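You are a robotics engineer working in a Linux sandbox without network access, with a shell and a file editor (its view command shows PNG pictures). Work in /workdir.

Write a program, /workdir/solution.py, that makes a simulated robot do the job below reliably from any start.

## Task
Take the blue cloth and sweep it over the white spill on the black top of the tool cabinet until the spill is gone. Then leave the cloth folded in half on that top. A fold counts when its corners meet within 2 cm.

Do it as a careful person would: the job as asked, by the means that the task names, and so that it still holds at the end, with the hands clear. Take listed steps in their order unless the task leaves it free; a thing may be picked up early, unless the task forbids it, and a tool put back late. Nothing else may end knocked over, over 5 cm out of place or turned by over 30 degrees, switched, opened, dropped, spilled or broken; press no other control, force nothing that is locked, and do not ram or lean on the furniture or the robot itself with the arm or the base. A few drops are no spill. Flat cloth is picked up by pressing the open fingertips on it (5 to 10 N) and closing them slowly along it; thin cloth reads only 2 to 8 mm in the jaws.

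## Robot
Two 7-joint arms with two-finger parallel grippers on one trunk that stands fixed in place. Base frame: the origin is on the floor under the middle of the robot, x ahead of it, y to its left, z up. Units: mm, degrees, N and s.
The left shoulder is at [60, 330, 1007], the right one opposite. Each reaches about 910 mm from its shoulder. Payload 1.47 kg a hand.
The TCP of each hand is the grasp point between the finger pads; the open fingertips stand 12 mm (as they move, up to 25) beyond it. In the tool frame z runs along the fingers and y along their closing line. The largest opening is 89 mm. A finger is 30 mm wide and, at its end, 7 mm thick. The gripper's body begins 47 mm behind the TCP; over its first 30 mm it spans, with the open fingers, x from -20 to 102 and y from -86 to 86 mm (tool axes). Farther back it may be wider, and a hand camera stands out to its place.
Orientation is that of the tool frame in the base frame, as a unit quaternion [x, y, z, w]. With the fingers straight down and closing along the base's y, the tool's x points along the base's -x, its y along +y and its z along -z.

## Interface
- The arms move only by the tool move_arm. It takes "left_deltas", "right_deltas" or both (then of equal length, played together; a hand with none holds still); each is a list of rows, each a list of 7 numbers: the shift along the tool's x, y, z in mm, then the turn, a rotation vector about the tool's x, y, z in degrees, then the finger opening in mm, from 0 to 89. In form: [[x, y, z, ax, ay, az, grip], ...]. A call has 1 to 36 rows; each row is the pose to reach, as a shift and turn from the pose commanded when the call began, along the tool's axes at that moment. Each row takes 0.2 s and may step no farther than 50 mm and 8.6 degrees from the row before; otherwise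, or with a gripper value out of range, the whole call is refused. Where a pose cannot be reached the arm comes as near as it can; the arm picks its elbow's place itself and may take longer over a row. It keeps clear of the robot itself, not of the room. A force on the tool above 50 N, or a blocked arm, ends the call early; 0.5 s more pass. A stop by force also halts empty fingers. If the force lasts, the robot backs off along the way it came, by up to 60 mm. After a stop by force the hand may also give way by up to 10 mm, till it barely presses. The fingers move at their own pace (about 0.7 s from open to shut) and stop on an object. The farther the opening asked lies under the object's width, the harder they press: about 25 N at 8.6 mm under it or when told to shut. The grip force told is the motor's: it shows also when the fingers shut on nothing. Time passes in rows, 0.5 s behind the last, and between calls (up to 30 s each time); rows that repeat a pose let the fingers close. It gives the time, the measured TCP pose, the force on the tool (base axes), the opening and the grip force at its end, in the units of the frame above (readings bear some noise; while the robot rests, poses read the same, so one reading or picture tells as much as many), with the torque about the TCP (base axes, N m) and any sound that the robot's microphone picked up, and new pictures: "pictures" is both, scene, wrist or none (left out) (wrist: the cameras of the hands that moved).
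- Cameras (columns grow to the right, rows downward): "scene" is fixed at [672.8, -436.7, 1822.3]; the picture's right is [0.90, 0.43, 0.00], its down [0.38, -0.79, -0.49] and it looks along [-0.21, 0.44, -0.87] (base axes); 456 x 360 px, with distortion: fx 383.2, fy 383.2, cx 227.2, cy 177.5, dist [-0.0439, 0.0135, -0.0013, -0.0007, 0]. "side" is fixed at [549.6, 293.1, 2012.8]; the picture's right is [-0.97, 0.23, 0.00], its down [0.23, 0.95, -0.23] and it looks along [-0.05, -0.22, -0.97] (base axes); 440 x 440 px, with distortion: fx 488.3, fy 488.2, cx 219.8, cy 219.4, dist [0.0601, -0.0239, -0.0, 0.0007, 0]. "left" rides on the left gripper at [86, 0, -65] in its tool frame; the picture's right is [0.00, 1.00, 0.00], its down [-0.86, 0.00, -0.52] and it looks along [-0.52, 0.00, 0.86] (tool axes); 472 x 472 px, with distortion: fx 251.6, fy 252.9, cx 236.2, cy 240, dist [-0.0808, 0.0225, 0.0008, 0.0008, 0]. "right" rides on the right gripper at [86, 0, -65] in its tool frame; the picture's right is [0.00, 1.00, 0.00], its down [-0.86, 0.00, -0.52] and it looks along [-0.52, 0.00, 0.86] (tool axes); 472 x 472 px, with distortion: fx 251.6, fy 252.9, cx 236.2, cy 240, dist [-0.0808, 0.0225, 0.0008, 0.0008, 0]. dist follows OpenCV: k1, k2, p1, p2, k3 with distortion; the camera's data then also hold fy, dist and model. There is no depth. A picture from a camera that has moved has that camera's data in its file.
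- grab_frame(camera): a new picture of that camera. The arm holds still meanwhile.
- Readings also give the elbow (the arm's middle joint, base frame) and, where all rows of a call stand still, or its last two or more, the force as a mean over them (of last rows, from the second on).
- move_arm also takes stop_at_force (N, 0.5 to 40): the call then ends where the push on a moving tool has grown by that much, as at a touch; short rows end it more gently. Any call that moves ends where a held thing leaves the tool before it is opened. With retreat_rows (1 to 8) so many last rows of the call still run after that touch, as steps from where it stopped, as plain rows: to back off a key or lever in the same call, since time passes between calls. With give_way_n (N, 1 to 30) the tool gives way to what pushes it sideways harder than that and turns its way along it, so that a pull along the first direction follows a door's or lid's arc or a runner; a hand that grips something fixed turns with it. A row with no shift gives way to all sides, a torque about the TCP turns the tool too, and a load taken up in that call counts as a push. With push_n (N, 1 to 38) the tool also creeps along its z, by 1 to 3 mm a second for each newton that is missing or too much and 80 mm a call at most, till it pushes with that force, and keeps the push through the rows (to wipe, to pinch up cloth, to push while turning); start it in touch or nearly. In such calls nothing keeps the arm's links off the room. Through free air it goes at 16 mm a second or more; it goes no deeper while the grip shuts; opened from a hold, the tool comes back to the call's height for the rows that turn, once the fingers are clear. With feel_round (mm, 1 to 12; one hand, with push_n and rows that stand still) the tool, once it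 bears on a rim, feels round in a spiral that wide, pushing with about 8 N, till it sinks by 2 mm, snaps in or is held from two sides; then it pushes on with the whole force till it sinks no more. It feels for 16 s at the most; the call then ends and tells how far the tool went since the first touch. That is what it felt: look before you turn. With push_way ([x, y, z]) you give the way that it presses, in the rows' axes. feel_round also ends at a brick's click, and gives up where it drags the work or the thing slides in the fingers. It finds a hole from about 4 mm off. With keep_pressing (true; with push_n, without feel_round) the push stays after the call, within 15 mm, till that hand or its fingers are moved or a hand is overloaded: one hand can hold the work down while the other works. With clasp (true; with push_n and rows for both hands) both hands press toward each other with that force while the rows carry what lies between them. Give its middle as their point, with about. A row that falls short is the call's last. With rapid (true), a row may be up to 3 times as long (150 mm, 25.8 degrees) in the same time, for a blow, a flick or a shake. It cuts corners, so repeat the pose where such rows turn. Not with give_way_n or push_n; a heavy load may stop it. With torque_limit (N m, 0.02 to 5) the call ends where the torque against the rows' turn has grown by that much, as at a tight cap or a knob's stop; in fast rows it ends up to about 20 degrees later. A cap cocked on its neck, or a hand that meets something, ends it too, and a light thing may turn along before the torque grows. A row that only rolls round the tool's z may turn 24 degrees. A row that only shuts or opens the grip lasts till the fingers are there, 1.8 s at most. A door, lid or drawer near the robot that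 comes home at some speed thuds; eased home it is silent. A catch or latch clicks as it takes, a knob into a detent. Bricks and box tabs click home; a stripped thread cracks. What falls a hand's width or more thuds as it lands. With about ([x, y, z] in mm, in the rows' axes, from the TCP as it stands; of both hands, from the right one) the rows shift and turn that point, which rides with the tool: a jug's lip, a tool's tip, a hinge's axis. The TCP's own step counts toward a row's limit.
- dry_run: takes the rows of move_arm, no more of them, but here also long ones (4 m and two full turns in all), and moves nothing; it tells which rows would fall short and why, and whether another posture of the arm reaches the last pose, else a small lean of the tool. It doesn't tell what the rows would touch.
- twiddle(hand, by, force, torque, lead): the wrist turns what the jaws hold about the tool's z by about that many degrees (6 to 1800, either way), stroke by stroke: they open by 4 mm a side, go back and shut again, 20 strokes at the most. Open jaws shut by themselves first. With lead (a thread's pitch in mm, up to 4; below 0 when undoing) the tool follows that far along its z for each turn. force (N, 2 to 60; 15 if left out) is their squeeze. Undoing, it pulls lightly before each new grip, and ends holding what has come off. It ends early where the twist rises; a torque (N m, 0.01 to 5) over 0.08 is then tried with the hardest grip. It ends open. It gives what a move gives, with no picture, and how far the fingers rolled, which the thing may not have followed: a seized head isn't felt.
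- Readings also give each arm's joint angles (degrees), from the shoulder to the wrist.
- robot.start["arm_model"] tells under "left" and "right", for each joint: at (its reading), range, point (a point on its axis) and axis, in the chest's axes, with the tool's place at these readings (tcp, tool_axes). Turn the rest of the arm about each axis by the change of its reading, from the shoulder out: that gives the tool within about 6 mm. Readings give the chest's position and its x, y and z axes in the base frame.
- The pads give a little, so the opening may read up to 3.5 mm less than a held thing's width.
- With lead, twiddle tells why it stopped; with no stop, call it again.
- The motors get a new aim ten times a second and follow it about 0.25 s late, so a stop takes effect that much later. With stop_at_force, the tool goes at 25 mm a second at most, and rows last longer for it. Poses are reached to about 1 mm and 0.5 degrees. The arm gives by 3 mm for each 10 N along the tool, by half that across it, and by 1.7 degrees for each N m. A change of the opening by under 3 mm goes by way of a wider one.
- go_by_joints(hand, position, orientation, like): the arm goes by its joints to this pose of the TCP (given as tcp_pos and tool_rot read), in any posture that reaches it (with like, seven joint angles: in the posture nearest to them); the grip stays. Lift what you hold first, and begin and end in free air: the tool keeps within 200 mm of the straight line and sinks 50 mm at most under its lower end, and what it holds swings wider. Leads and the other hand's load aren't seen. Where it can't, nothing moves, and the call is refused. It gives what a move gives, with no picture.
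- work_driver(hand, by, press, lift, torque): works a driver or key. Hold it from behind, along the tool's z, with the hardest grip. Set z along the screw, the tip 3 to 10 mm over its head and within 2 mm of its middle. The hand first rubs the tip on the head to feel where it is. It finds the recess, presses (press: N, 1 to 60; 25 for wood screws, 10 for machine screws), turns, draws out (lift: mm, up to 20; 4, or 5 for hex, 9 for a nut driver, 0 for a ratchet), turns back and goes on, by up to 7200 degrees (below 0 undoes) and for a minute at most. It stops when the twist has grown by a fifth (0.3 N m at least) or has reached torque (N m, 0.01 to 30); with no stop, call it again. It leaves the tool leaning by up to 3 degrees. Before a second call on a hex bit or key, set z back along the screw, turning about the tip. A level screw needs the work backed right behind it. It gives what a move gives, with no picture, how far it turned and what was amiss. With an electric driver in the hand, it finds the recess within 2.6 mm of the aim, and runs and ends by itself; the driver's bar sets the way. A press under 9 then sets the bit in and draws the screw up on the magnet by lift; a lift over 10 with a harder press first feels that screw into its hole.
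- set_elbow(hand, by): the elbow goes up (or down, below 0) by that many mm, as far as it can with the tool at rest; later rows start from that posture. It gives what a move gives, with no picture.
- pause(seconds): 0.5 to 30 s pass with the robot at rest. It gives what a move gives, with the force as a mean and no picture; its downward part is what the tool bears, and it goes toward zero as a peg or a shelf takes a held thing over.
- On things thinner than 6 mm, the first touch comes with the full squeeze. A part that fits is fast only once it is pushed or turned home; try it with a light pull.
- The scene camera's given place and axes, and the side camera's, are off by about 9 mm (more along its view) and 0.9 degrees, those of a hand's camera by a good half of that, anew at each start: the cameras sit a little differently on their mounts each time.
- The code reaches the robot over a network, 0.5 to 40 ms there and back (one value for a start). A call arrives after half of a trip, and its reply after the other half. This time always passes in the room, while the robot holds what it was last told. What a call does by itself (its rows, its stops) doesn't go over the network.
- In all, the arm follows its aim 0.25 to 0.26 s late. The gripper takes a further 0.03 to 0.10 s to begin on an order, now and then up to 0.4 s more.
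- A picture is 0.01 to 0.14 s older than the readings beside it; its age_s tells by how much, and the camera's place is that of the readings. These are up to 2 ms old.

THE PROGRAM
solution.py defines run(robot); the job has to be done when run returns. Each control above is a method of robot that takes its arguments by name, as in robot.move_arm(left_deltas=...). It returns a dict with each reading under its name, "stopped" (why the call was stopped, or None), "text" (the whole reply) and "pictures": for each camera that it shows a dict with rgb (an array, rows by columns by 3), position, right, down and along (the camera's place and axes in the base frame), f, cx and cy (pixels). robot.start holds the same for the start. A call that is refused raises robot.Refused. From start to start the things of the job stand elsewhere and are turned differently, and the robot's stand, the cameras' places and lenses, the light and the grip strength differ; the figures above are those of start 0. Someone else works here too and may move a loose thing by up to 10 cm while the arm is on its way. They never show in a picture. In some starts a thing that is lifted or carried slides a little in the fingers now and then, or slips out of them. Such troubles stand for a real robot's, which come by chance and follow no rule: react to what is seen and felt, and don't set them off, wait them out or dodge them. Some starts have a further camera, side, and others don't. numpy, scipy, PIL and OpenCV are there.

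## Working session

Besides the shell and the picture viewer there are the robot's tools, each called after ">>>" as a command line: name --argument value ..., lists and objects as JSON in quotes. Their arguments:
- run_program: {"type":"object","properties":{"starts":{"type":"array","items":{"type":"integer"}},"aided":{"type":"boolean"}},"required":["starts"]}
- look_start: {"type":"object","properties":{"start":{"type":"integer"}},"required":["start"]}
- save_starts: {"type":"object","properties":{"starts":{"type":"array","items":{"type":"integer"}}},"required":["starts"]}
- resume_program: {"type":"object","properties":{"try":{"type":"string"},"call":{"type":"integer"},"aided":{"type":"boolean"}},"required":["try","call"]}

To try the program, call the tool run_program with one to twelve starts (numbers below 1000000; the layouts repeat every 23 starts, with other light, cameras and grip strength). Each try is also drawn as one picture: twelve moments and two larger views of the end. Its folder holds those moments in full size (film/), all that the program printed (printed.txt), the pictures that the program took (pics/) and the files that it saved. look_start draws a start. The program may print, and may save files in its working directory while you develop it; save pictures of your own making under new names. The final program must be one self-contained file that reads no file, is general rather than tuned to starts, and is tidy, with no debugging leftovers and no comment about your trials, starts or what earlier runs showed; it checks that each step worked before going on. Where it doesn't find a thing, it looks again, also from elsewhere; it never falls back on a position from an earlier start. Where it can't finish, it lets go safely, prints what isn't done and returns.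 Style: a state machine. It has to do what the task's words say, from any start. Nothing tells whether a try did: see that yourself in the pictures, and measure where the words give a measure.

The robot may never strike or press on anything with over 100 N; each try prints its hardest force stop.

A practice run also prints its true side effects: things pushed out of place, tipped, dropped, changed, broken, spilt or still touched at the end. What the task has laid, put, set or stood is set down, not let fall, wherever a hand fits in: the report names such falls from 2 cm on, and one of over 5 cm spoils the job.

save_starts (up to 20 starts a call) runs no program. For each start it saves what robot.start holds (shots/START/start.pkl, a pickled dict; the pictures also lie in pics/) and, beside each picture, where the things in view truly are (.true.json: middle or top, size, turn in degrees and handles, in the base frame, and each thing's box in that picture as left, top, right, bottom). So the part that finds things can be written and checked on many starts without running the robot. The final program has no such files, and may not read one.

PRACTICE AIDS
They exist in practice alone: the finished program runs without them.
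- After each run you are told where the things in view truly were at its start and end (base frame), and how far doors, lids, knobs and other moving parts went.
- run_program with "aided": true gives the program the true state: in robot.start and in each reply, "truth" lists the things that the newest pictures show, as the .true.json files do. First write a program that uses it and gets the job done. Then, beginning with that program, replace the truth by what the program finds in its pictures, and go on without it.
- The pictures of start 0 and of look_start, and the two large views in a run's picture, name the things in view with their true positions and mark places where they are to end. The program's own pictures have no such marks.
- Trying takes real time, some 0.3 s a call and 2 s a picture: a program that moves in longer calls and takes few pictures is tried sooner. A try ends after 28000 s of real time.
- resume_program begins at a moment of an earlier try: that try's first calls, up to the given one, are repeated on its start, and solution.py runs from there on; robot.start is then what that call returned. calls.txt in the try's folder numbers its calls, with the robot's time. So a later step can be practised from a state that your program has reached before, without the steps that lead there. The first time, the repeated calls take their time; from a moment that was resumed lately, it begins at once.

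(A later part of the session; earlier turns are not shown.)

View /workdir/dev/m1.png

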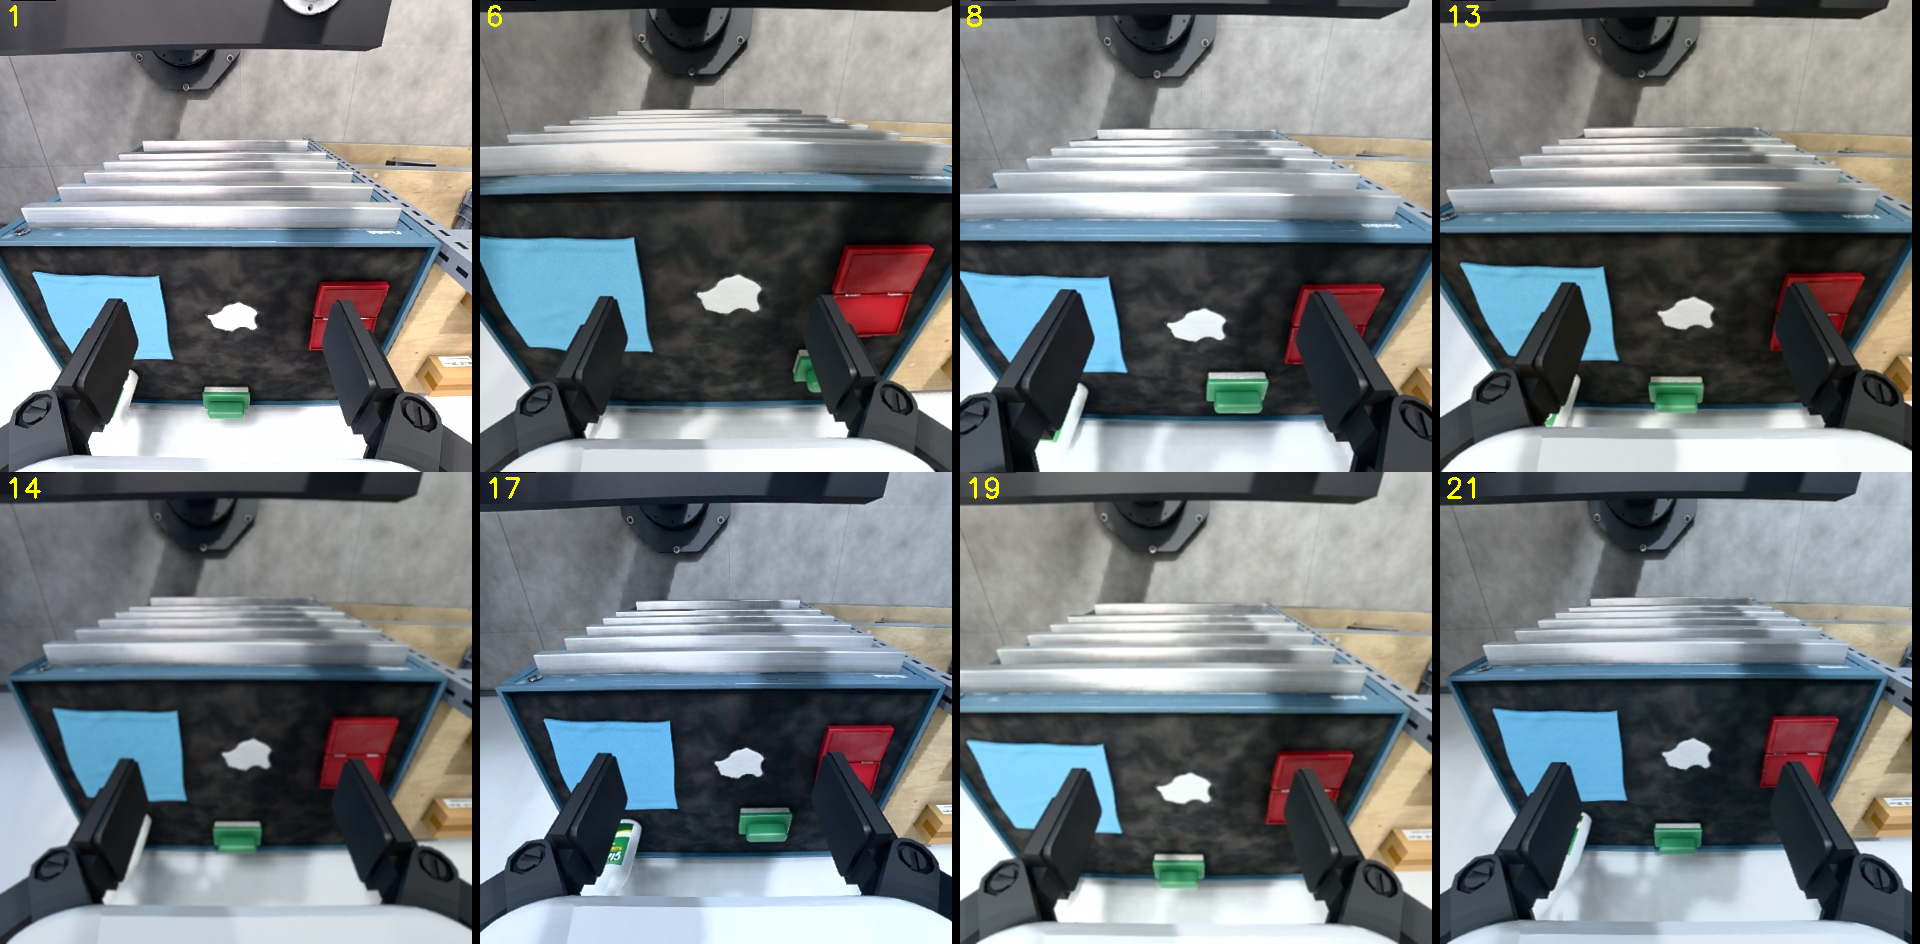

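View /workdir/dev/m2.png

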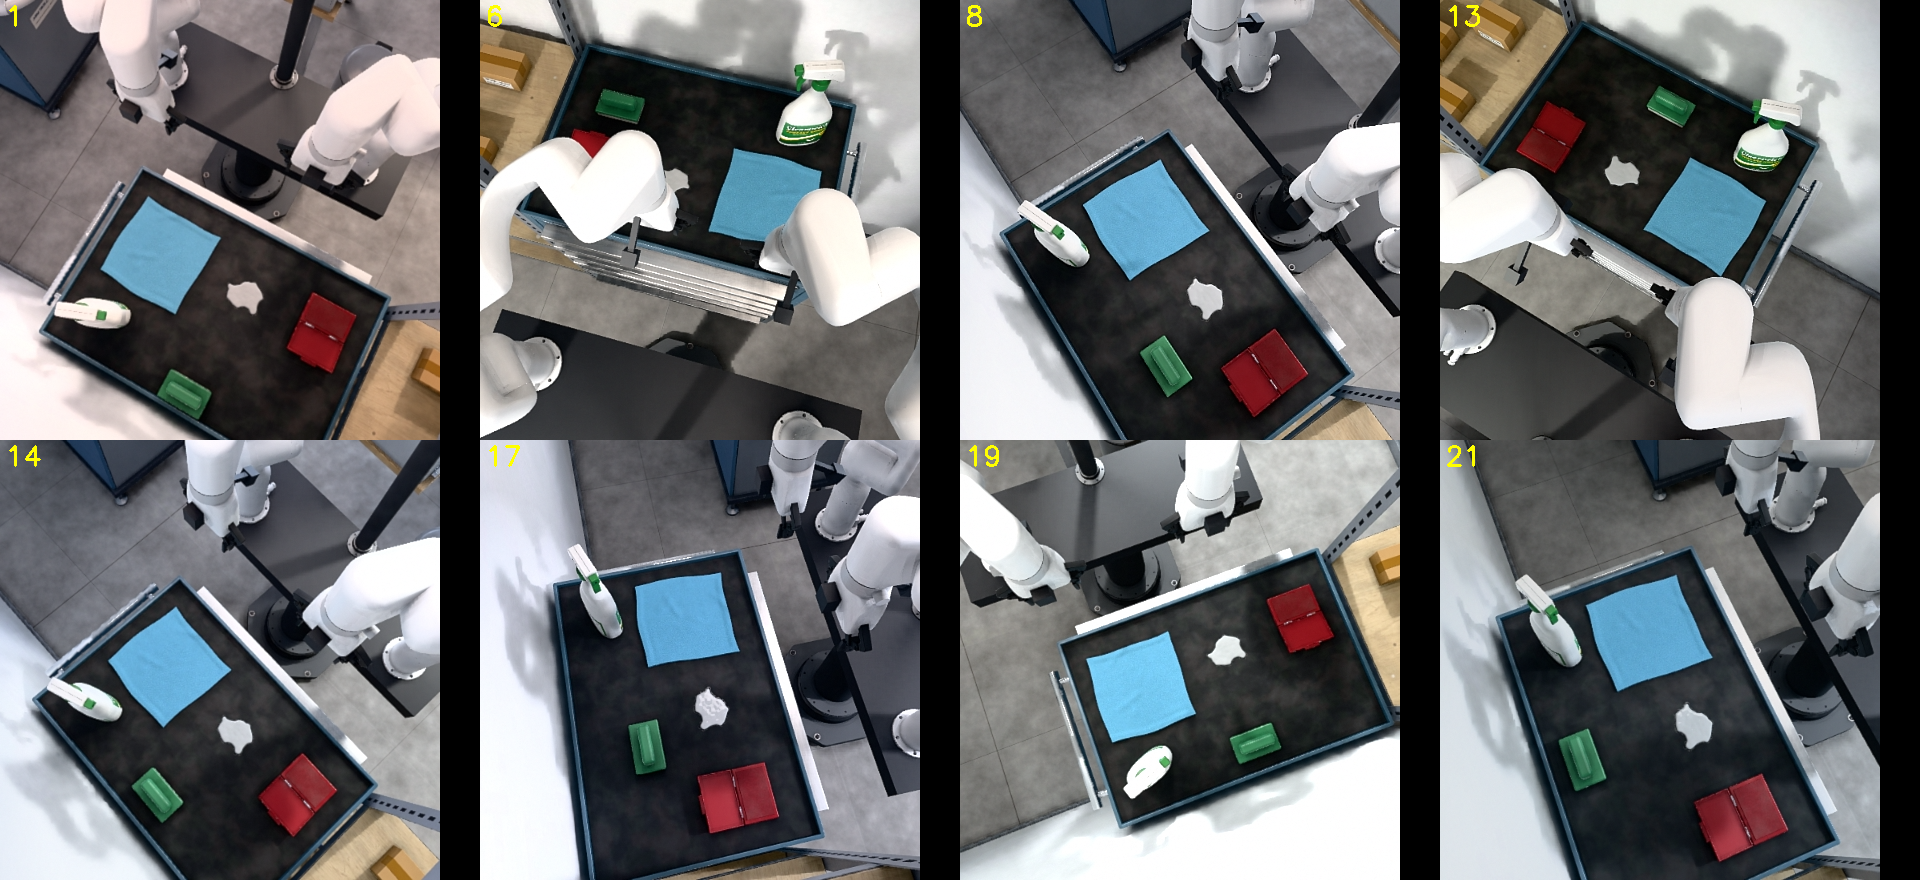

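```bash
cd /workdir; cat > dev/lib0.py <<'E'
import numpy as np, cv2, pickle, time
from scipy.spatial.transform import Rotation as Rot, Slerp
DOWN=Rot.from_quat([0,1,0,0])
def ori(yaw=0,tilt=(0,0)):
    return Rot.from_rotvec(np.radians([tilt[0],tilt[1],0]))*Rot.from_euler('z',yaw,degrees=True)*DOWN
class Rb:
    def __init__(s,robot):
        s.r=robot; s.last=robot.start; s.grip={h:min(89,s.last[h+'_gripper_width']) for h in('left','right')}
        for h in s.grip:
            if s.last[h+'_grip_force']>3: s.grip[h]=0
        s.truth={}; s.upd(s.last); s.n=0
    def upd(s,r):
        for t in r.get('truth',[]) if isinstance(r.get('truth',[]),list) else r['truth'].get('things',[]): s.truth[t['name']]=t
    def pos(s,h): return np.array(s.last[h+'_tcp_pos'],float)
    def rot(s,h): return Rot.from_quat(s.last[h+'_tool_rot'])
    def go(s,tag='',step=40,turn=8,minrows=1,**kw):
        way={h:kw.pop(h) for h in('left','right') if h in kw}
        way={h:(w if isinstance(w,list) else [w]) for h,w in way.items()}
        cur={h:(s.pos(h),s.rot(h),s.grip[h]) for h in way}
        rows={h:[] for h in way}
        for k in range(len(next(iter(way.values())))):
            n=minrows; nx={}
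            for h in way:
                p,R,g=way[h][k]; p0,R0,g0=cur[h]
                nx[h]=(p0 if p is None else np.array(p,float),R0 if R is None else R,g0 if g is None else g)
                n=max(n,int(np.ceil(np.linalg.norm(nx[h][0]-p0)/step)),int(np.ceil(np.degrees((R0.inv()*nx[h][1]).magnitude())/turn)))
            for h in way:
                p0,R0,g0=cur[h];p,R,g=nx[h]; rv=(R0.inv()*R).as_rotvec()
                for i in range(1,n+1):
                    t=i/n; rows[h].append((p0+(p-p0)*t,R0*Rot.from_rotvec(rv*t),g0+(g-g0)*t))
                cur[h]=nx[h]
        N=len(next(iter(rows.values())))
        for a in range(0,N,36):
            args={}
            for h in way:
                p0,R0=s.pos(h),s.rot(h)
                args[h+'_deltas']=[[float(v) for v in (*R0.inv().apply(p-p0),*np.degrees((R0.inv()*R).as_rotvec()),np.clip(g,0,89))] for p,R,g in rows[h][a:a+36]]
                s.grip[h]=args[h+'_deltas'][-1][6]
            s.last=s.r.move_arm(**args,**kw); s.upd(s.last); s.n+=1
            for h in way:
                print(f"[{s.n}] {tag} t={s.last['time_s']} {h} p={s.last[h+'_tcp_pos']} want={np.round(rows[h][min(N,a+36)-1][0],1)} F={s.last[h+'_force']} w={s.last[h+'_gripper_width']} gf={s.last[h+'_grip_force']} stop={s.last['stopped']}")
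            if s.last['stopped']: break
        return s.last
    def look(s,*cams):
        for c in cams:
            r=s.r.grab_frame(camera=c); s.upd(r); s.n+=1
        print('   cloth',s.truth.get('blue wiping cloth'))
        return r
E
cat > dev/e1.py <<'E'
def run(robot):
    b=Rb(robot)
    print(robot.start['truth'])
    c=np.array(b.truth['blue wiping cloth']['centre']); 
    b.go('left away',left=([330,300,1220],None,None))
    P=c+[0,60,0]
    b.go('above',right=[([P[0]-60,P[1],1150],ori(0),50),([P[0],P[1],1010],ori(0),50)])
    r=b.go('touch',right=([P[0],P[1],960],None,None),stop_at_force=4,step=4); print(r['text'])
    b.look('right','side')
    r=b.go('press',right=(None,None,None),push_n=7,minrows=5); print(r['text'])
    r=b.go('pinch',right=(None,None,0),push_n=7,minrows=12); print(r['text'])
    b.look('right','side','scene')
    p=b.pos('right')
    r=b.go('wipe',right=(p+[0,210,0],None,0),push_n=7,step=12); print(r['text'])
    b.look('right','side','scene')
    r=b.go('wipe',right=(p,None,0),push_n=7,step=12)
    b.look('right','side','scene')
    r=b.go('lift',right=(p+[0,0,200],None,0),step=20)
    b.look('right','side','scene','left')
    r=b.go('down',right=(p+[0,-60,10],None,0),step=20)
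    r=b.go('open',right=(None,None,50),minrows=4)
    r=b.go('lift',right=(p+[-100,-60,200],None,None),step=20)
    b.look('right','side','scene','left')
E
cat dev/lib0.py dev/e1.py > solution.py
```

```text
(no output)
```

>>> run_program --starts '[0]' --aided true

```text
start 0: the program ran to its end; ended at 35 s after 30 calls; force stops 0; side effects: none; picture: runs/003_start0/film.png
truly, at the start (base frame, mm): blue wiping cloth middle [542.0, -67.0, 963.0], its own corners [[437.0, 42.0, 963.0], [432.0, -165.0, 963.0], [641.0, -172.0, 963.0], [646.0, 35.0, 964.0]], 100% lying open; tool cabinet top top [600.0, 120.0, 960.0], turned -90.0 degrees; red ink pad middle [484.0, 350.0, 967.0], turned -90.0 degrees; top tool cabinet drawer middle [501.0, 120.0, 872.0], slid to 0.0 (shut 0.0, open 375.0); ink pad lid middle [557.0, 350.0, 974.0], turned to 170.0 degrees (shut 0.0, open 170.0); spray bottle trigger middle [707.0, -66.0, 1185.0], turned to -0.0 degrees (shut 0.0, open 20.0); spray bottle middle [720.0, -100.0, 1095.0], turned -70.0 degrees; felt cleaning block middle [725.0, 140.0, 986.0], turned -90.0 degrees
truly, at the end (base frame, mm): blue wiping cloth middle [542.0, -38.0, 974.0], its own corners [[480.0, 16.0, 964.0], [468.0, -23.0, 963.0], [577.0, -21.0, 963.0], [625.0, -50.0, 981.0]], 42% lying open; tool cabinet top top [600.0, 120.0, 960.0], turned -90.0 degrees; spray bottle trigger middle [707.0, -66.0, 1185.0], turned to -0.0 degrees (shut 0.0, open 20.0); red ink pad middle [484.0, 350.0, 967.0], turned -90.0 degrees; spray bottle middle [720.0, -100.0, 1095.0], turned -70.0 degrees; ink pad lid middle [557.0, 350.0, 974.0], turned to 170.0 degrees (shut 0.0, open 170.0); top tool cabinet drawer middle [501.0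, 120.0, 872.0], slid to 0.0 (shut 0.0, open 375.0); felt cleaning block middle [725.0, 140.0, 986.0], turned -90.0 degrees; carton of screws middle [475.0, 625.0, 973.0], turned -92.0 degrees
truly, parts that move: top tool cabinet drawer slides from 0 (shut) to 375 (open) mm: 0 at the start, 0 to 0 on the way, 0 at the end; ink pad lid turns from 0 (shut) to 170 (open) degrees: 170 at the start, 170 to 170 on the way, 170 at the end; spray bottle trigger turns from 0 (shut) to 20 (open) degrees: -0 at the start, -0 to -0 on the way, -0 at the end; second tool cabinet drawer slides from 0 (shut) to 375 (open) mm: 0 at the start, 0 to 0 on the way, 0 at the end; third tool cabinet drawer slides from 0 (shut) to 375 (open) mm: 0 at the start, 0 to 0 on the way, 0 at the end; fourth tool cabinet drawer slides from 0 (shut) to 375 (open) mm: 0 at the start, 0 to 0 on the way, 0 at the end
12.7, -150.0]
left_elbow: [2.3, 463.6, 1268.4]
right_tcp_pos: [542.3, 155.0, 988.7]
right_tool_rot: [0.0, 1.0, 0.0, 0.003]
right_force: [0.0, -2.4, 8.3]
right_torque: [-0.09, 0.0, 0.0]
right_gripper_width: 6.9
right_grip_force: 7.7
right_joint angles: [51.6, 59.7, -29.3, 24.4, 25.0, 98.2, -140.2]
right_elbow: [250.4, -130.0, 1117.2]
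right hand out of reach, approached as far as the arm can: row 15 (row 15: the arm is stretched; short by 12.0 mm and 0.0 degrees)
right joints allow a turn about the tool's z of: [320.0, -30.0]
chest position: [-0.1, 0.1, 1007.0]
chest axes: [[1.0, 0.0, 0.0002], [0.0, 1.0, 0.0001], [-0.0002, -0.0001, 1.0]]
   cloth {'name': 'blue wiping cloth', 'centre': [544.0, 108.0, 966.0], 'corners': [[644.0, 12.0, 963.0], [626.0, 215.0, 963.0], [459.0, 196.0, 963.0], [435.0, 15.0, 963.0]], 'top_z': 989.0, 'own_corners': [[459.0, 196.0, 963.0], [435.0, 15.0, 963.0], [644.0, 12.0, 963.0], [626.0, 215.0, 963.0]], 'lies_open': 0.85}
[15] wipe t=24.1 right p=[541.9, -1.1, 988.9] want=[542.3  -5.6 988.8] F=[0.0, 1.8, 7.9] w=6.9 gf=7.4 stop=None
   cloth {'name': 'blue wiping cloth', 'centre': [543.0, -42.0, 965.0], 'corners': [[624.0, 62.0, 963.0], [467.0, 68.0, 963.0], [432.0, -133.0, 963.0], [642.0, -140.0, 963.0]], 'top_z': 984.0, 'own_corners': [[467.0, 68.0, 963.0], [432.0, -133.0, 963.0], [642.0, -140.0, 963.0], [624.0, 62.0, 963.0]], 'lies_open': 0.88}
[19] lift t=26.7 right p=[543.6, -7.3, 1167.3] want=[ 542.3   -5.6 1188.8] F=[0.3, -0.5, 0.3] w=6.5 gf=6.5 stop=None
   cloth {'name': 'blue wiping cloth', 'centre': [540.0, -8.0, 1080.0], 'corners': [[608.0, 3.0, 1080.0], [476.0, 40.0, 1114.0], [460.0, 11.0, 1078.0], [583.0, -66.0, 1085.0]], 'top_z': 1160.0, 'own_corners': [[514.0, 43.0, 1080.0], [480.0, 0.0, 986.0], [580.0, -14.0, 978.0], [608.0, 3.0, 1080.0]], 'lies_open': 0.21}
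[24] down t=29.2 right p=[541.7, -65.8, 998.5] want=[542.3 -65.6 998.8] F=[-0.6, 0.1, 2.1] w=6.5 gf=6.8 stop=None
[25] open t=32.1 right p=[542.1, -66.1, 996.5] want=[541.7 -65.8 998.5] F=[0.2, -0.7, 1.8] w=50.3 gf=0.1 stop=None
[26] lift t=34.8 right p=[442.3, -63.7, 1186.8] want=[ 442.3  -65.6 1188.8] F=[0.1, -0.4, -0.5] w=50.3 gf=0.1 stop=None
   cloth {'name': 'blue wiping cloth', 'centre': [542.0, -38.0, 974.0], 'corners': [[627.0, -19.0, 972.0], [480.0, 16.0, 964.0], [446.0, -69.0, 971.0], [617.0, -106.0, 964.0]], 'top_z': 1006.0, 'own_corners': [[480.0, 16.0, 964.0], [468.0, -23.0, 963.0], [577.0, -21.0, 963.0], [625.0, -50.0, 981.0]], 'lies_open': 0.42}
```

```bash
cd /workdir; ls -R runs | head -80; cat runs/003_start0/printed.txt | grep -v '^left_\|^chest' | cut -c1-400; cat runs/003_start0/calls.txt | cut -c1-200 | head -12
```

```text
runs:
003_start0

runs/003_start0:
calls.txt
film
film.png
pics
printed.txt
solution.py

runs/003_start0/film:
00_0s.png
01_7s.png
02_17s.png
03_17s.png
04_17s.png
05_21s.png
06_24s.png
07_27s.png
08_32s.png
09_32s.png
10_35s.png
11_35s.png

runs/003_start0/pics:
000_left.json
000_left.png
000_right.json
000_right.png
000_scene.json
000_scene.png
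000_side.json
000_side.png
005_right.json
005_right.png
006_side.json
006_side.png
010_right.json
010_right.png
011_side.json
011_side.png
012_scene.json
012_scene.png
014_right.json
014_right.png
015_side.json
015_side.png
016_scene.json
016_scene.png
018_right.json
018_right.png
019_side.json
019_side.png
020_scene.json
020_scene.png
022_right.json
022_right.png
023_side.json
023_side.png
024_scene.json
024_scene.png
025_left.json
025_left.png
030_right.json
030_right.png
031_side.json
031_side.png
032_scene.json
032_scene.png
033_left.json
033_left.png
[{'name': 'blue wiping cloth', 'centre': [542.0, -67.0, 963.0], 'corners': [[646.0, 35.0, 964.0], [437.0, 42.0, 963.0], [432.0, -165.0, 963.0], [641.0, -172.0, 963.0]], 'top_z': 965.0, 'own_corners': [[437.0, 42.0, 963.0], [432.0, -165.0, 963.0], [641.0, -172.0, 963.0], [646.0, 35.0, 964.0]], 'lies_open': 1.0}, {'name': 'tool cabinet top', 'top': [600.0, 120.0, 960.0], 'size': [656.0, 436.0], 'yaw
[1] left away t=1.3 left p=[329.4, 301.3, 1220.0] want=[ 330.  300. 1220.] F=[0.2, -0.9, -0.1] w=88.9 gf=0.1 stop=None
[2] above t=4.8 right p=[543.5, -8.2, 1011.3] want=[ 542.   -7. 1010.] F=[0.0, -0.3, 0.3] w=49.9 gf=0.0 stop=None
[3] touch t=7.1 right p=[541.6, -6.1, 987.0] want=[542.  -7. 960.] F=[0.1, -0.2, 2.0] w=49.9 gf=0.1 stop=stopped in row 9 (right hand): the force on the tool changed by as much as was asked; the commanded pose now lies on the row's line, as far along as the tool got
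time_s: 7.1
right_tcp_pos: [541.6, -6.1, 987.0]
right_tool_rot: [-0.003, 1.0, 0.0, 0.002]
right_force: [0.1, -0.2, 2.0]
right_torque: [0.04, -0.03, 0.0]
right_gripper_width: 49.9
right_grip_force: 0.1
right_joint angles: [67.9, 26.8, -43.9, 85.9, 18.8, 74.7, -158.1]
right_elbow: [153.8, -189.2, 1249.6]
right joints allow a turn about the tool's z of: [350.0, -20.0]
stopped in row 9 (right hand): the force on the tool changed by as much as was asked; the commanded pose now lies on the row's line, as far along as the tool got
   cloth {'name': 'blue wiping cloth', 'centre': [542.0, -67.0, 963.0], 'corners': [[647.0, 35.0, 964.0], [438.0, 42.0, 963.0], [432.0, -165.0, 963.0], [641.0, -172.0, 963.0]], 'top_z': 965.0, 'own_corners': [[438.0, 42.0, 963.0], [432.0, -165.0, 963.0], [641.0, -172.0, 963.0], [647.0, 35.0, 964.0]], 'lies_open': 1.0}
[6] press t=8.7 right p=[541.9, -5.9, 986.1] want=[541.6  -6.1 987. ] F=[-1.1, -0.5, 6.8] w=50.2 gf=0.9 stop=None
time_s: 8.7
right_tcp_pos: [541.9, -5.9, 986.1]
right_tool_rot: [-0.003, 1.0, 0.001, 0.003]
right_force: [-1.1, -0.5, 6.8]
right_mean force: [-0.78, -0.53, 5.69]
right_torque: [-0.04, 0.02, 0.01]
right_gripper_width: 50.2
right_grip_force: 0.9
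right_joint angles: [67.9, 26.8, -43.8, 86.1, 18.9, 74.5, -158.1]
right_elbow: [153.8, -189.2, 1249.6]
right joints allow a turn about the tool's z of: [350.0, -20.0]
[7] pinch t=17.2 right p=[542.3, -5.6, 988.8] want=[541.9  -5.9 986.1] F=[-0.7, -0.2, 6.3] w=7.0 gf=8.7 stop=None
time_s: 17.2
right_tcp_pos: [542.3, -5.6, 988.8]
right_tool_rot: [-0.001, 1.0, 0.001, 0.002]
right_force: [-0.7, -0.2, 6.3]
right_mean force: [0.11, -0.1, 7.15]
right_torque: [-0.05, 0.01, -0.02]
right_gripper_width: 7.0
right_grip_force: 8.7
right_joint angles: [67.3, 26.7, -43.3, 85.4, 18.6, 75.0, -157.7]
right_elbow: [156.6, -189.3, 1253.2]
right joints allow a turn about the tool's z of: [350.0, -20.0]
   cloth {'name': 'blue wiping cloth', 'centre': [543.0, -51.0, 965.0], 'corners': [[629.0, 52.0, 963.0], [459.0, 60.0, 963.0], [433.0, -145.0, 963.0], [641.0, -151.0, 963.0]], 'top_z': 982.0, 'own_corners': [[459.0, 60.0, 963.0], [433.0, -145.0, 963.0], [641.0, -151.0, 963.0], [629.0, 52.0, 963.0]], 'lies_open': 0.9}
[11] wipe t=20.8 right p=[542.3, 155.0, 988.7] want=[542.3 204.4 988.8] F=[0.0, -2.4, 8.3] w=6.9 gf=7.7 stop=None
time_s: 20.8
right_tcp_pos: [542.3, 155.0, 988.7]
right_tool_rot: [0.0, 1.0, 0.0, 0.003]
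right_force: [0.0, -2.4, 8.3]
right_torque: [-0.09, 0.0, 0.0]
right_gripper_width: 6.9
right_grip_force: 7.7
right_joint angles: [51.6, 59.7, -29.3, 24.4, 25.0, 98.2, -140.2]
right_elbow: [250.4, -130.0, 1117.2]
right hand out of reach, approached as far as the arm can: row 15 (row 15: the arm is stretched; short by 12.0 mm and 0.0 degrees)
right joints allow a turn about the tool's z of: [320.0, -30.0]
   cloth {'name': 'blue wiping cloth', 'centre': [544.0, 108.0, 966.0], 'corners': [[644.0, 12.0, 963.0], [626.0, 215.0, 963.0], [459.0, 196.0, 963.0], [435.0, 15.0, 963.0]], 'top_z': 989.0, 'own_corners': [[459.0, 196.0, 963.0], [435.0, 15.0, 963.0], [644.0, 12.0, 963.0], [626.0, 215.0, 963.0]], 'lies_open': 0.85}
[15] wipe t=24.1 right p=[541.9, -1.1, 988.9] want=[542.3  -5.6 988.8] F=[0.0, 1.8, 7.9] w=6.9 gf=7.4 stop=None
   cloth {'name': 'blue wiping cloth', 'centre': [543.0, -42.0, 965.0], 'corners': [[624.0, 62.0, 963.0], [467.0, 68.0, 963.0], [432.0, -133.0, 963.0], [642.0, -140.0, 963.0]], 'top_z': 984.0, 'own_corners': [[467.0, 68.0, 963.0], [432.0, -133.0, 963.0], [642.0, -140.0, 963.0], [624.0, 62.0, 963.0]], 'lies_open': 0.88}
[19] lift t=26.7 right p=[543.6, -7.3, 1167.3] want=[ 542.3   -5.6 1188.8] F=[0.3, -0.5, 0.3] w=6.5 gf=6.5 stop=None
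   cloth {'name': 'blue wiping cloth', 'centre': [540.0, -8.0, 1080.0], 'corners': [[608.0, 3.0, 1080.0], [476.0, 40.0, 1114.0], [460.0, 11.0, 1078.0], [583.0, -66.0, 1085.0]], 'top_z': 1160.0, 'own_corners': [[514.0, 43.0, 1080.0], [480.0, 0.0, 986.0], [580.0, -14.0, 978.0], [608.0, 3.0, 1080.0]], 'lies_open': 0.21}
[24] down t=29.2 right p=[541.7, -65.8, 998.5] want=[542.3 -65.6 998.8] F=[-0.6, 0.1, 2.1] w=6.5 gf=6.8 stop=None
[25] open t=32.1 right p=[542.1, -66.1, 996.5] want=[541.7 -65.8 998.5] F=[0.2, -0.7, 1.8] w=50.3 gf=0.1 stop=None
[26] lift t=34.8 right p=[442.3, -63.7, 1186.8] want=[ 442.3  -65.6 1188.8] F=[0.1, -0.4, -0.5] w=50.3 gf=0.1 stop=None
   cloth {'name': 'blue wiping cloth', 'centre': [542.0, -38.0, 974.0], 'corners': [[627.0, -19.0, 972.0], [480.0, 16.0, 964.0], [446.0, -69.0, 971.0], [617.0, -106.0, 964.0]], 'top_z': 1006.0, 'own_corners': [[480.0, 16.0, 964.0], [468.0, -23.0, 963.0], [577.0, -21.0, 963.0], [625.0, -50.0, 981.0]], 'lies_open': 0.42}
1 1.3 s move_arm
2 4.8 s move_arm
3 7.1 s move_arm
4 7.1 s grab_frame
5 7.1 s grab_frame
6 8.7 s move_arm
7 17.2 s move_arm
8 17.2 s grab_frame
9 17.2 s grab_frame
10 17.2 s grab_frame
11 20.8 s move_arm
12 20.8 s grab_frame
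```

View /workdir/runs/003_start0/film.png

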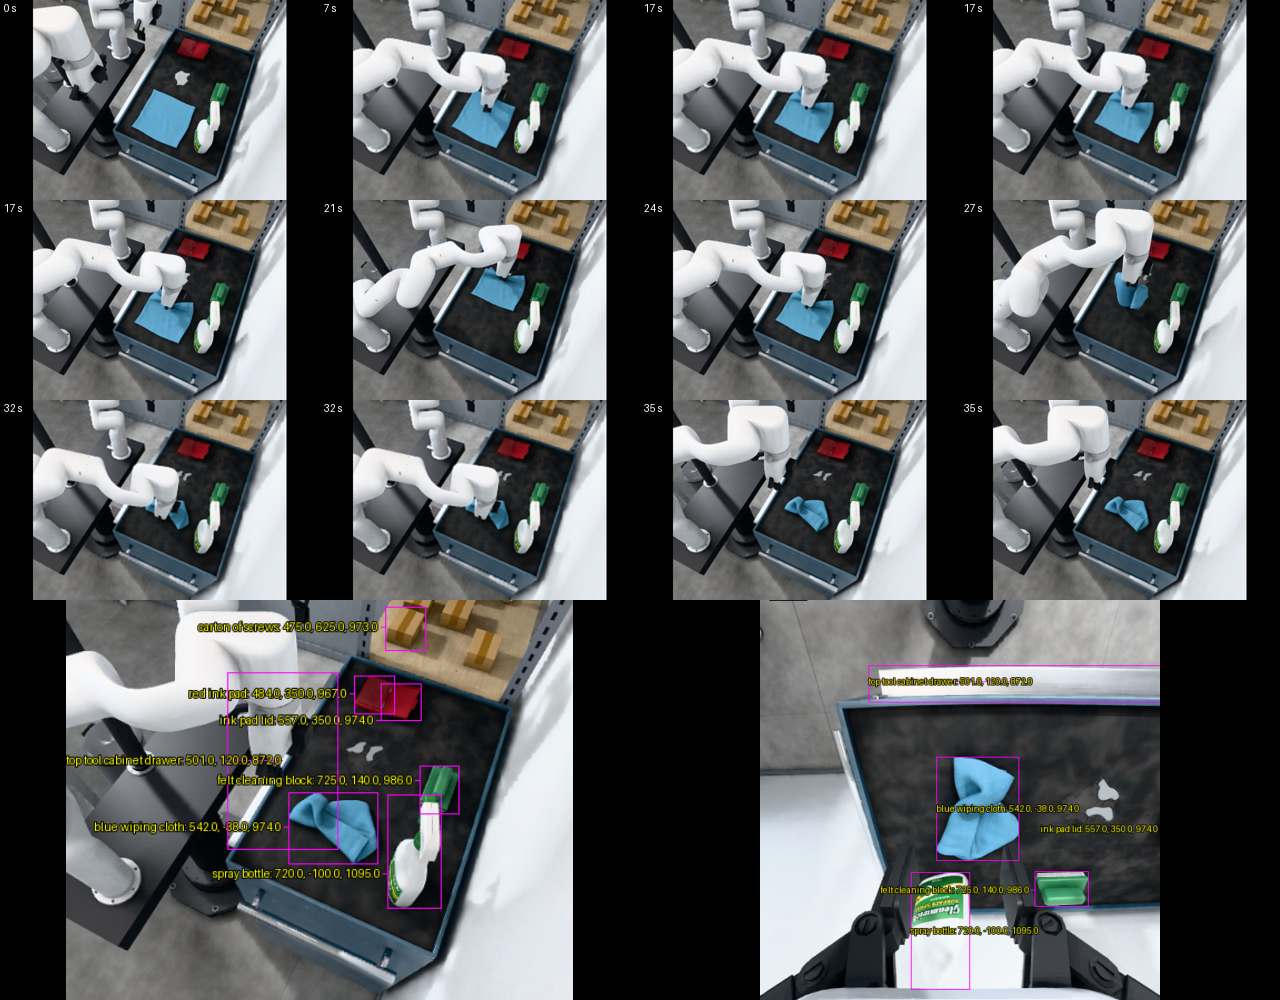

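```bash
cd /workdir; cat > dev/pm.py <<'E'
import sys,glob,cv2,numpy as np,os
# pm.py run out cols scale patterns...
run,out,cols,sc=sys.argv[1],sys.argv[2],int(sys.argv[3]),float(sys.argv[4])
run=glob.glob(f'runs/{run}_*')[0]
fs=[]
for p in sys.argv[5:]: fs+=sorted(glob.glob(f'{run}/pics/{p}.png'))+sorted(glob.glob(f'{run}/{p}.png'))
ims=[]
for f in fs:
    im=cv2.imread(f); k=472/max(im.shape[:2]); im=cv2.resize(im,None,fx=k*sc,fy=k*sc,interpolation=cv2.INTER_CUBIC if k*sc>1 else cv2.INTER_AREA)
    S=int(472*sc)+2; c=np.zeros((S,S,3),np.uint8); c[:im.shape[0],:im.shape[1]]=im
    cv2.putText(c,os.path.basename(f)[:-4],(3,14),0,0.5,(0,255,255),1); ims.append(c)
while len(ims)%cols: ims.append(ims[0]*0)
cv2.imwrite(out,np.vstack([np.hstack(ims[k:k+cols]) for k in range(0,len(ims),cols)]))
E
python3 dev/pm.py 003 dev/m1.png 3 1 005_right 010_right 014_right 018_right 025_left 033_left
```

```text
(no output)
```

View /workdir/dev/m1.png

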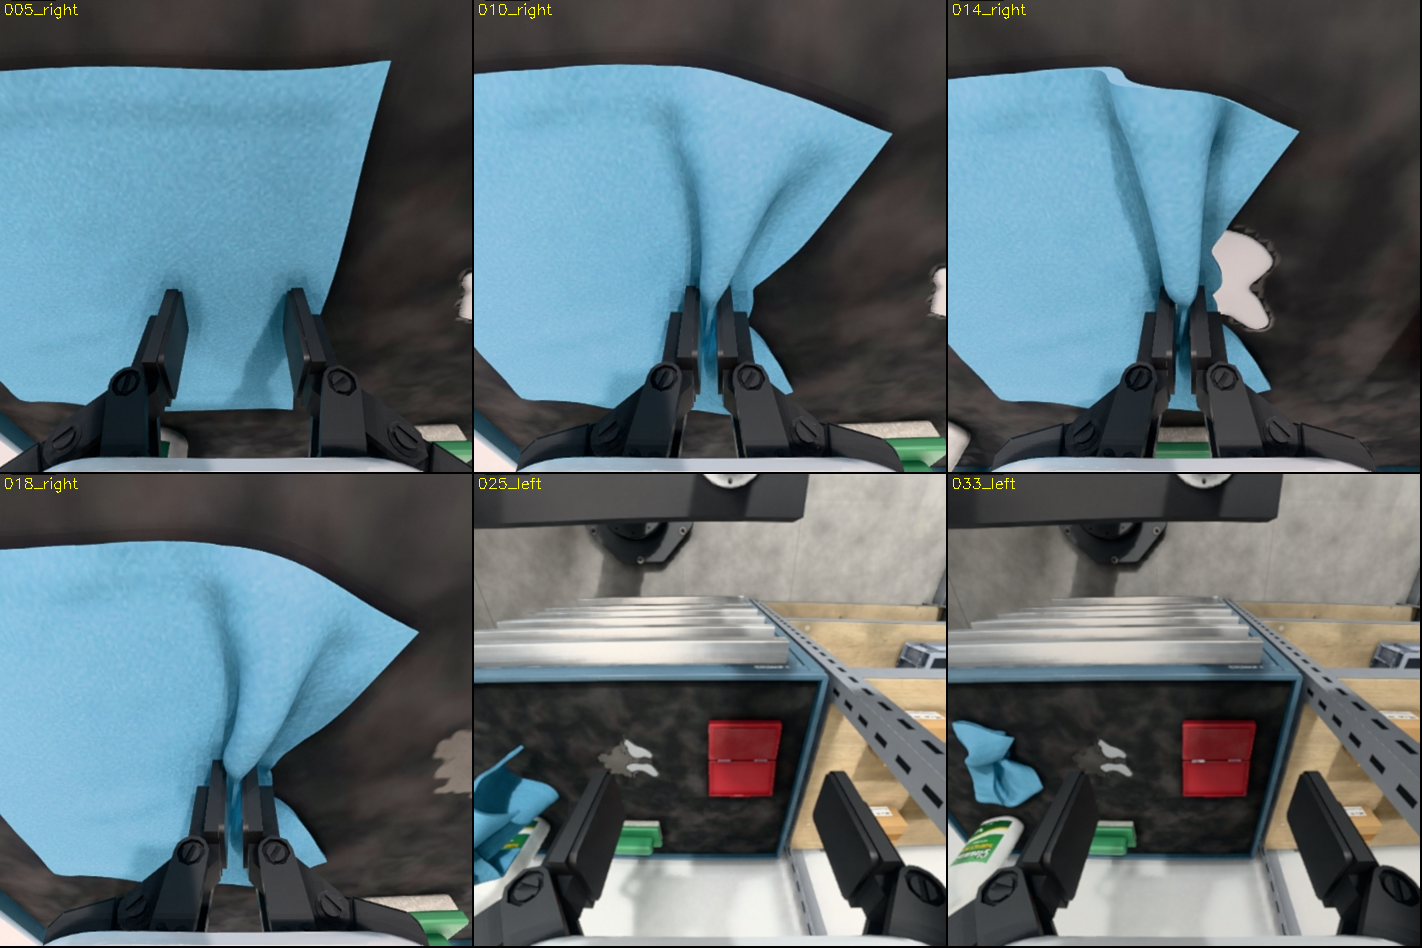

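```bash
cd /workdir; cat > dev/e1.py <<'E'
def run(robot):
    b=Rb(robot)
    c=np.array(b.truth['blue wiping cloth']['centre']); 
    b.go('right away',right=([330,-300,1220],None,None))
    P=c+[0,0,0]
    b.go('above',left=[([P[0]-60,P[1]+60,1120],ori(0),40),([P[0],P[1],1000],ori(0),40)])
    r=b.go('touch',left=([P[0],P[1],960],None,None),stop_at_force=4,step=4)
    r=b.go('press',left=(None,None,None),push_n=7,minrows=3)
    r=b.go('pinch',left=(None,None,0),push_n=7,minrows=8); print(r['text'])
    b.look('left')
    p=b.pos('left')
    S=np.array([540,160,p[2]])
    r=b.go('wipe',left=[(S+d,None,0) for d in ([0,-60,0],[0,30,0],[-22,30,0],[-22,-60,0],[22,-60,0],[22,30,0],[0,30,0],[-20,-150,0])],push_n=7,step=15); print(r['text'])
    b.look('left','side')
    r=b.go('spread',left=(None,None,44),push_n=7,minrows=8)
    p=b.pos('left')
    b.look('left')
    r=b.go('lift',left=[(p+[0,0,40],None,None),(p+[0,80,180],None,89)],step=30)
    b.look('left','scene')
    C=np.array(b.truth['blue wiping cloth']['own_corners']); 
    o=np.argsort(C[:,1]); A=C[o[:2]].mean(0); B=C[o[2:]].mean(0); u=(B-A)/np.linalg.norm(B-A); u[2]=0
    yaw=np.degrees(np.arctan2(u[1],u[0]))-90
    P=A+u*8
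    b.go('above',left=([P[0],P[1],1000],ori(yaw),36))
    r=b.go('touch',left=([P[0],P[1],960],None,None),stop_at_force=4,step=4)
    r=b.go('press',left=(None,None,None),push_n=7,minrows=3)
    b.look('left')
    r=b.go('pinch',left=(None,None,0),push_n=7,minrows=8)
    b.look('left')
    p=b.pos('left'); L=np.linalg.norm(B-A); M=(A+B)/2; M[2]=p[2]; Rr=L/2-12
    arc=lambda a: (M-u*Rr*np.cos(np.radians(a))+[0,0,0.85*Rr*np.sin(np.radians(a))+10*a/180],None,0)
    b.go('arc',left=[arc(a) for a in range(10,91,10)],step=20)
    b.look('left','right')
    b.go('arc',left=[arc(a) for a in range(100,181,10)],step=20)
    b.look('left','right')
    b.go('open',left=(None,None,40),minrows=4)
    b.look('left')
    p=b.pos('left')
    r=b.go('lift',left=[(p+[0,10,50],None,None),(p+[0,-50,180],None,89)],step=20)
    b.look('left','scene')
E
cat dev/lib0.py dev/e1.py > solution.py
```

```text
(no output)
```

>>> run_program --starts '[0]' --aided true

```text
start 0: the program ran to its end; ended at 56 s after 32 calls; force stops 0; side effects: none; picture: runs/004_start0/film.png
truly, at the start (base frame, mm): blue wiping cloth middle [542.0, -67.0, 963.0], its own corners [[437.0, 42.0, 963.0], [432.0, -165.0, 963.0], [641.0, -172.0, 963.0], [646.0, 35.0, 964.0]], 100% lying open; tool cabinet top top [600.0, 120.0, 960.0], turned -90.0 degrees; red ink pad middle [484.0, 350.0, 967.0], turned -90.0 degrees; top tool cabinet drawer middle [501.0, 120.0, 872.0], slid to 0.0 (shut 0.0, open 375.0); ink pad lid middle [557.0, 350.0, 974.0], turned to 170.0 degrees (shut 0.0, open 170.0); spray bottle trigger middle [707.0, -66.0, 1185.0], turned to -0.0 degrees (shut 0.0, open 20.0); spray bottle middle [720.0, -100.0, 1095.0], turned -70.0 degrees; felt cleaning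 block middle [725.0, 140.0, 986.0], turned -90.0 degrees
truly, at the end (base frame, mm): blue wiping cloth middle [519.0, 68.0, 967.0], its own corners [[415.0, 107.0, 963.0], [417.0, 129.0, 963.0], [619.0, 126.0, 967.0], [617.0, 107.0, 963.0]], 55% lying open; tool cabinet top top [600.0, 120.0, 960.0], turned -90.0 degrees; spray bottle trigger middle [707.0, -66.0, 1185.0], turned to -0.0 degrees (shut 0.0, open 20.0); spray bottle middle [720.0, -100.0, 1095.0], turned -70.0 degrees; felt cleaning block middle [725.0, 140.0, 986.0], turned -90.0 degrees; top tool cabinet drawer middle [501.0, 120.0, 872.0], slid to 0.0 (shut 0.0, open 375.0); ink pad lid middle [557.0, 350.0, 974.0], turned to 170.0 degrees (shut 0.0, open 170.0); red ink pad middle [484.0, 350.0, 967.0], turned -90.0 degrees; second tool cabinet drawer middle [501.0, 120.0, 779.0], slid to 0.0 (shut 0.0, open 375.0)
truly, parts that move: top tool cabinet drawer slides from 0 (shut) to 375 (open) mm: 0 at the start, 0 to 0 on the way, 0 at the end; ink pad lid turns from 0 (shut) to 170 (open) degrees: 170 at the start, 170 to 170 on the way, 170 at the end; spray bottle trigger turns from 0 (shut) to 20 (open) degrees: -0 at the start, -0 to -0 on the way, -0 at the end; second tool cabinet drawer slides from 0 (shut) to 375 (open) mm: 0 at the start, 0 to 0 on the way, 0 at the end; third tool cabinet drawer slides from 0 (shut) to 375 (open) mm: 0 at the start, 0 to 0 on the way, 0 at the end; fourth tool cabinet drawer slides from 0 (shut) to 375 (open) mm: 0 at the start, 0 to 0 on the way, 0 at the end
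stop=None
   cloth {'name': 'blue wiping cloth', 'centre': [519.0, 8.0, 964.0], 'corners': [[620.0, -91.0, 963.0], [613.0, 115.0, 964.0], [418.0, 114.0, 965.0], [412.0, -92.0, 963.0]], 'top_z': 976.0, 'own_corners': [[418.0, 114.0, 965.0], [412.0, -92.0, 963.0], [620.0, -91.0, 963.0], [613.0, 115.0, 964.0]], 'lies_open': 0.97}
[20] pinch t=45.4 left p=[517.0, -82.4, 988.0] want=[516.  -83.7 987.6] F=[-0.7, 0.7, 7.0] w=8.7 gf=9.8 stop=None
   cloth {'name': 'blue wiping cloth', 'centre': [519.0, 0.0, 964.0], 'corners': [[617.0, -101.0, 963.0], [617.0, 106.0, 964.0], [415.0, 106.0, 963.0], [418.0, -102.0, 963.0]], 'top_z': 973.0, 'own_corners': [[415.0, 106.0, 963.0], [418.0, -102.0, 963.0], [617.0, -101.0, 963.0], [617.0, 106.0, 964.0]], 'lies_open': 0.97}
[22] arc t=48.5 left p=[515.6, 9.7, 1065.6] want=[ 516.    11.5 1070.4] F=[0.2, -0.6, -0.8] w=8.5 gf=9.2 stop=None
   cloth {'name': 'blue wiping cloth', 'centre': [518.0, 24.0, 984.0], 'corners': [[621.0, -14.0, 981.0], [617.0, 106.0, 964.0], [415.0, 107.0, 963.0], [416.0, -7.0, 977.0]], 'top_z': 1050.0, 'own_corners': [[415.0, 107.0, 963.0], [484.0, -42.0, 1000.0], [550.0, -44.0, 992.0], [617.0, 106.0, 964.0]], 'lies_open': 0.63}
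[25] arc t=50.9 left p=[516.4, 101.6, 998.6] want=[515.6 102.5 998. ] F=[0.2, -0.1, 0.1] w=8.5 gf=9.3 stop=None
   cloth {'name': 'blue wiping cloth', 'centre': [519.0, 66.0, 969.0], 'corners': [[617.0, 107.0, 964.0], [421.0, 123.0, 991.0], [415.0, 22.0, 968.0], [626.0, 20.0, 975.0]], 'top_z': 1005.0, 'own_corners': [[415.0, 107.0, 963.0], [421.0, 123.0, 991.0], [608.0, 91.0, 1005.0], [617.0, 107.0, 964.0]], 'lies_open': 0.46}
[28] open t=52.9 left p=[516.4, 101.9, 998.3] want=[516.4 101.6 998.6] F=[-0.2, 0.5, 0.0] w=40.4 gf=0.1 stop=None
   cloth {'name': 'blue wiping cloth', 'centre': [519.0, 68.0, 968.0], 'corners': [[626.0, 19.0, 974.0], [618.0, 126.0, 973.0], [418.0, 131.0, 967.0], [415.0, 22.0, 968.0]], 'top_z': 993.0, 'own_corners': [[415.0, 107.0, 963.0], [418.0, 131.0, 967.0], [618.0, 126.0, 973.0], [617.0, 107.0, 963.0]], 'lies_open': 0.53}
[30] lift t=55.7 left p=[513.7, 51.8, 1178.9] want=[ 516.4   51.9 1178.3] F=[-0.2, 0.4, 0.3] w=88.9 gf=0.0 stop=None
   cloth {'name': 'blue wiping cloth', 'centre': [519.0, 68.0, 967.0], 'corners': [[626.0, 19.0, 974.0], [619.0, 126.0, 967.0], [417.0, 129.0, 963.0], [415.0, 21.0, 968.0]], 'top_z': 980.0, 'own_corners': [[415.0, 107.0, 963.0], [417.0, 129.0, 963.0], [619.0, 126.0, 967.0], [617.0, 107.0, 963.0]], 'lies_open': 0.55}
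```

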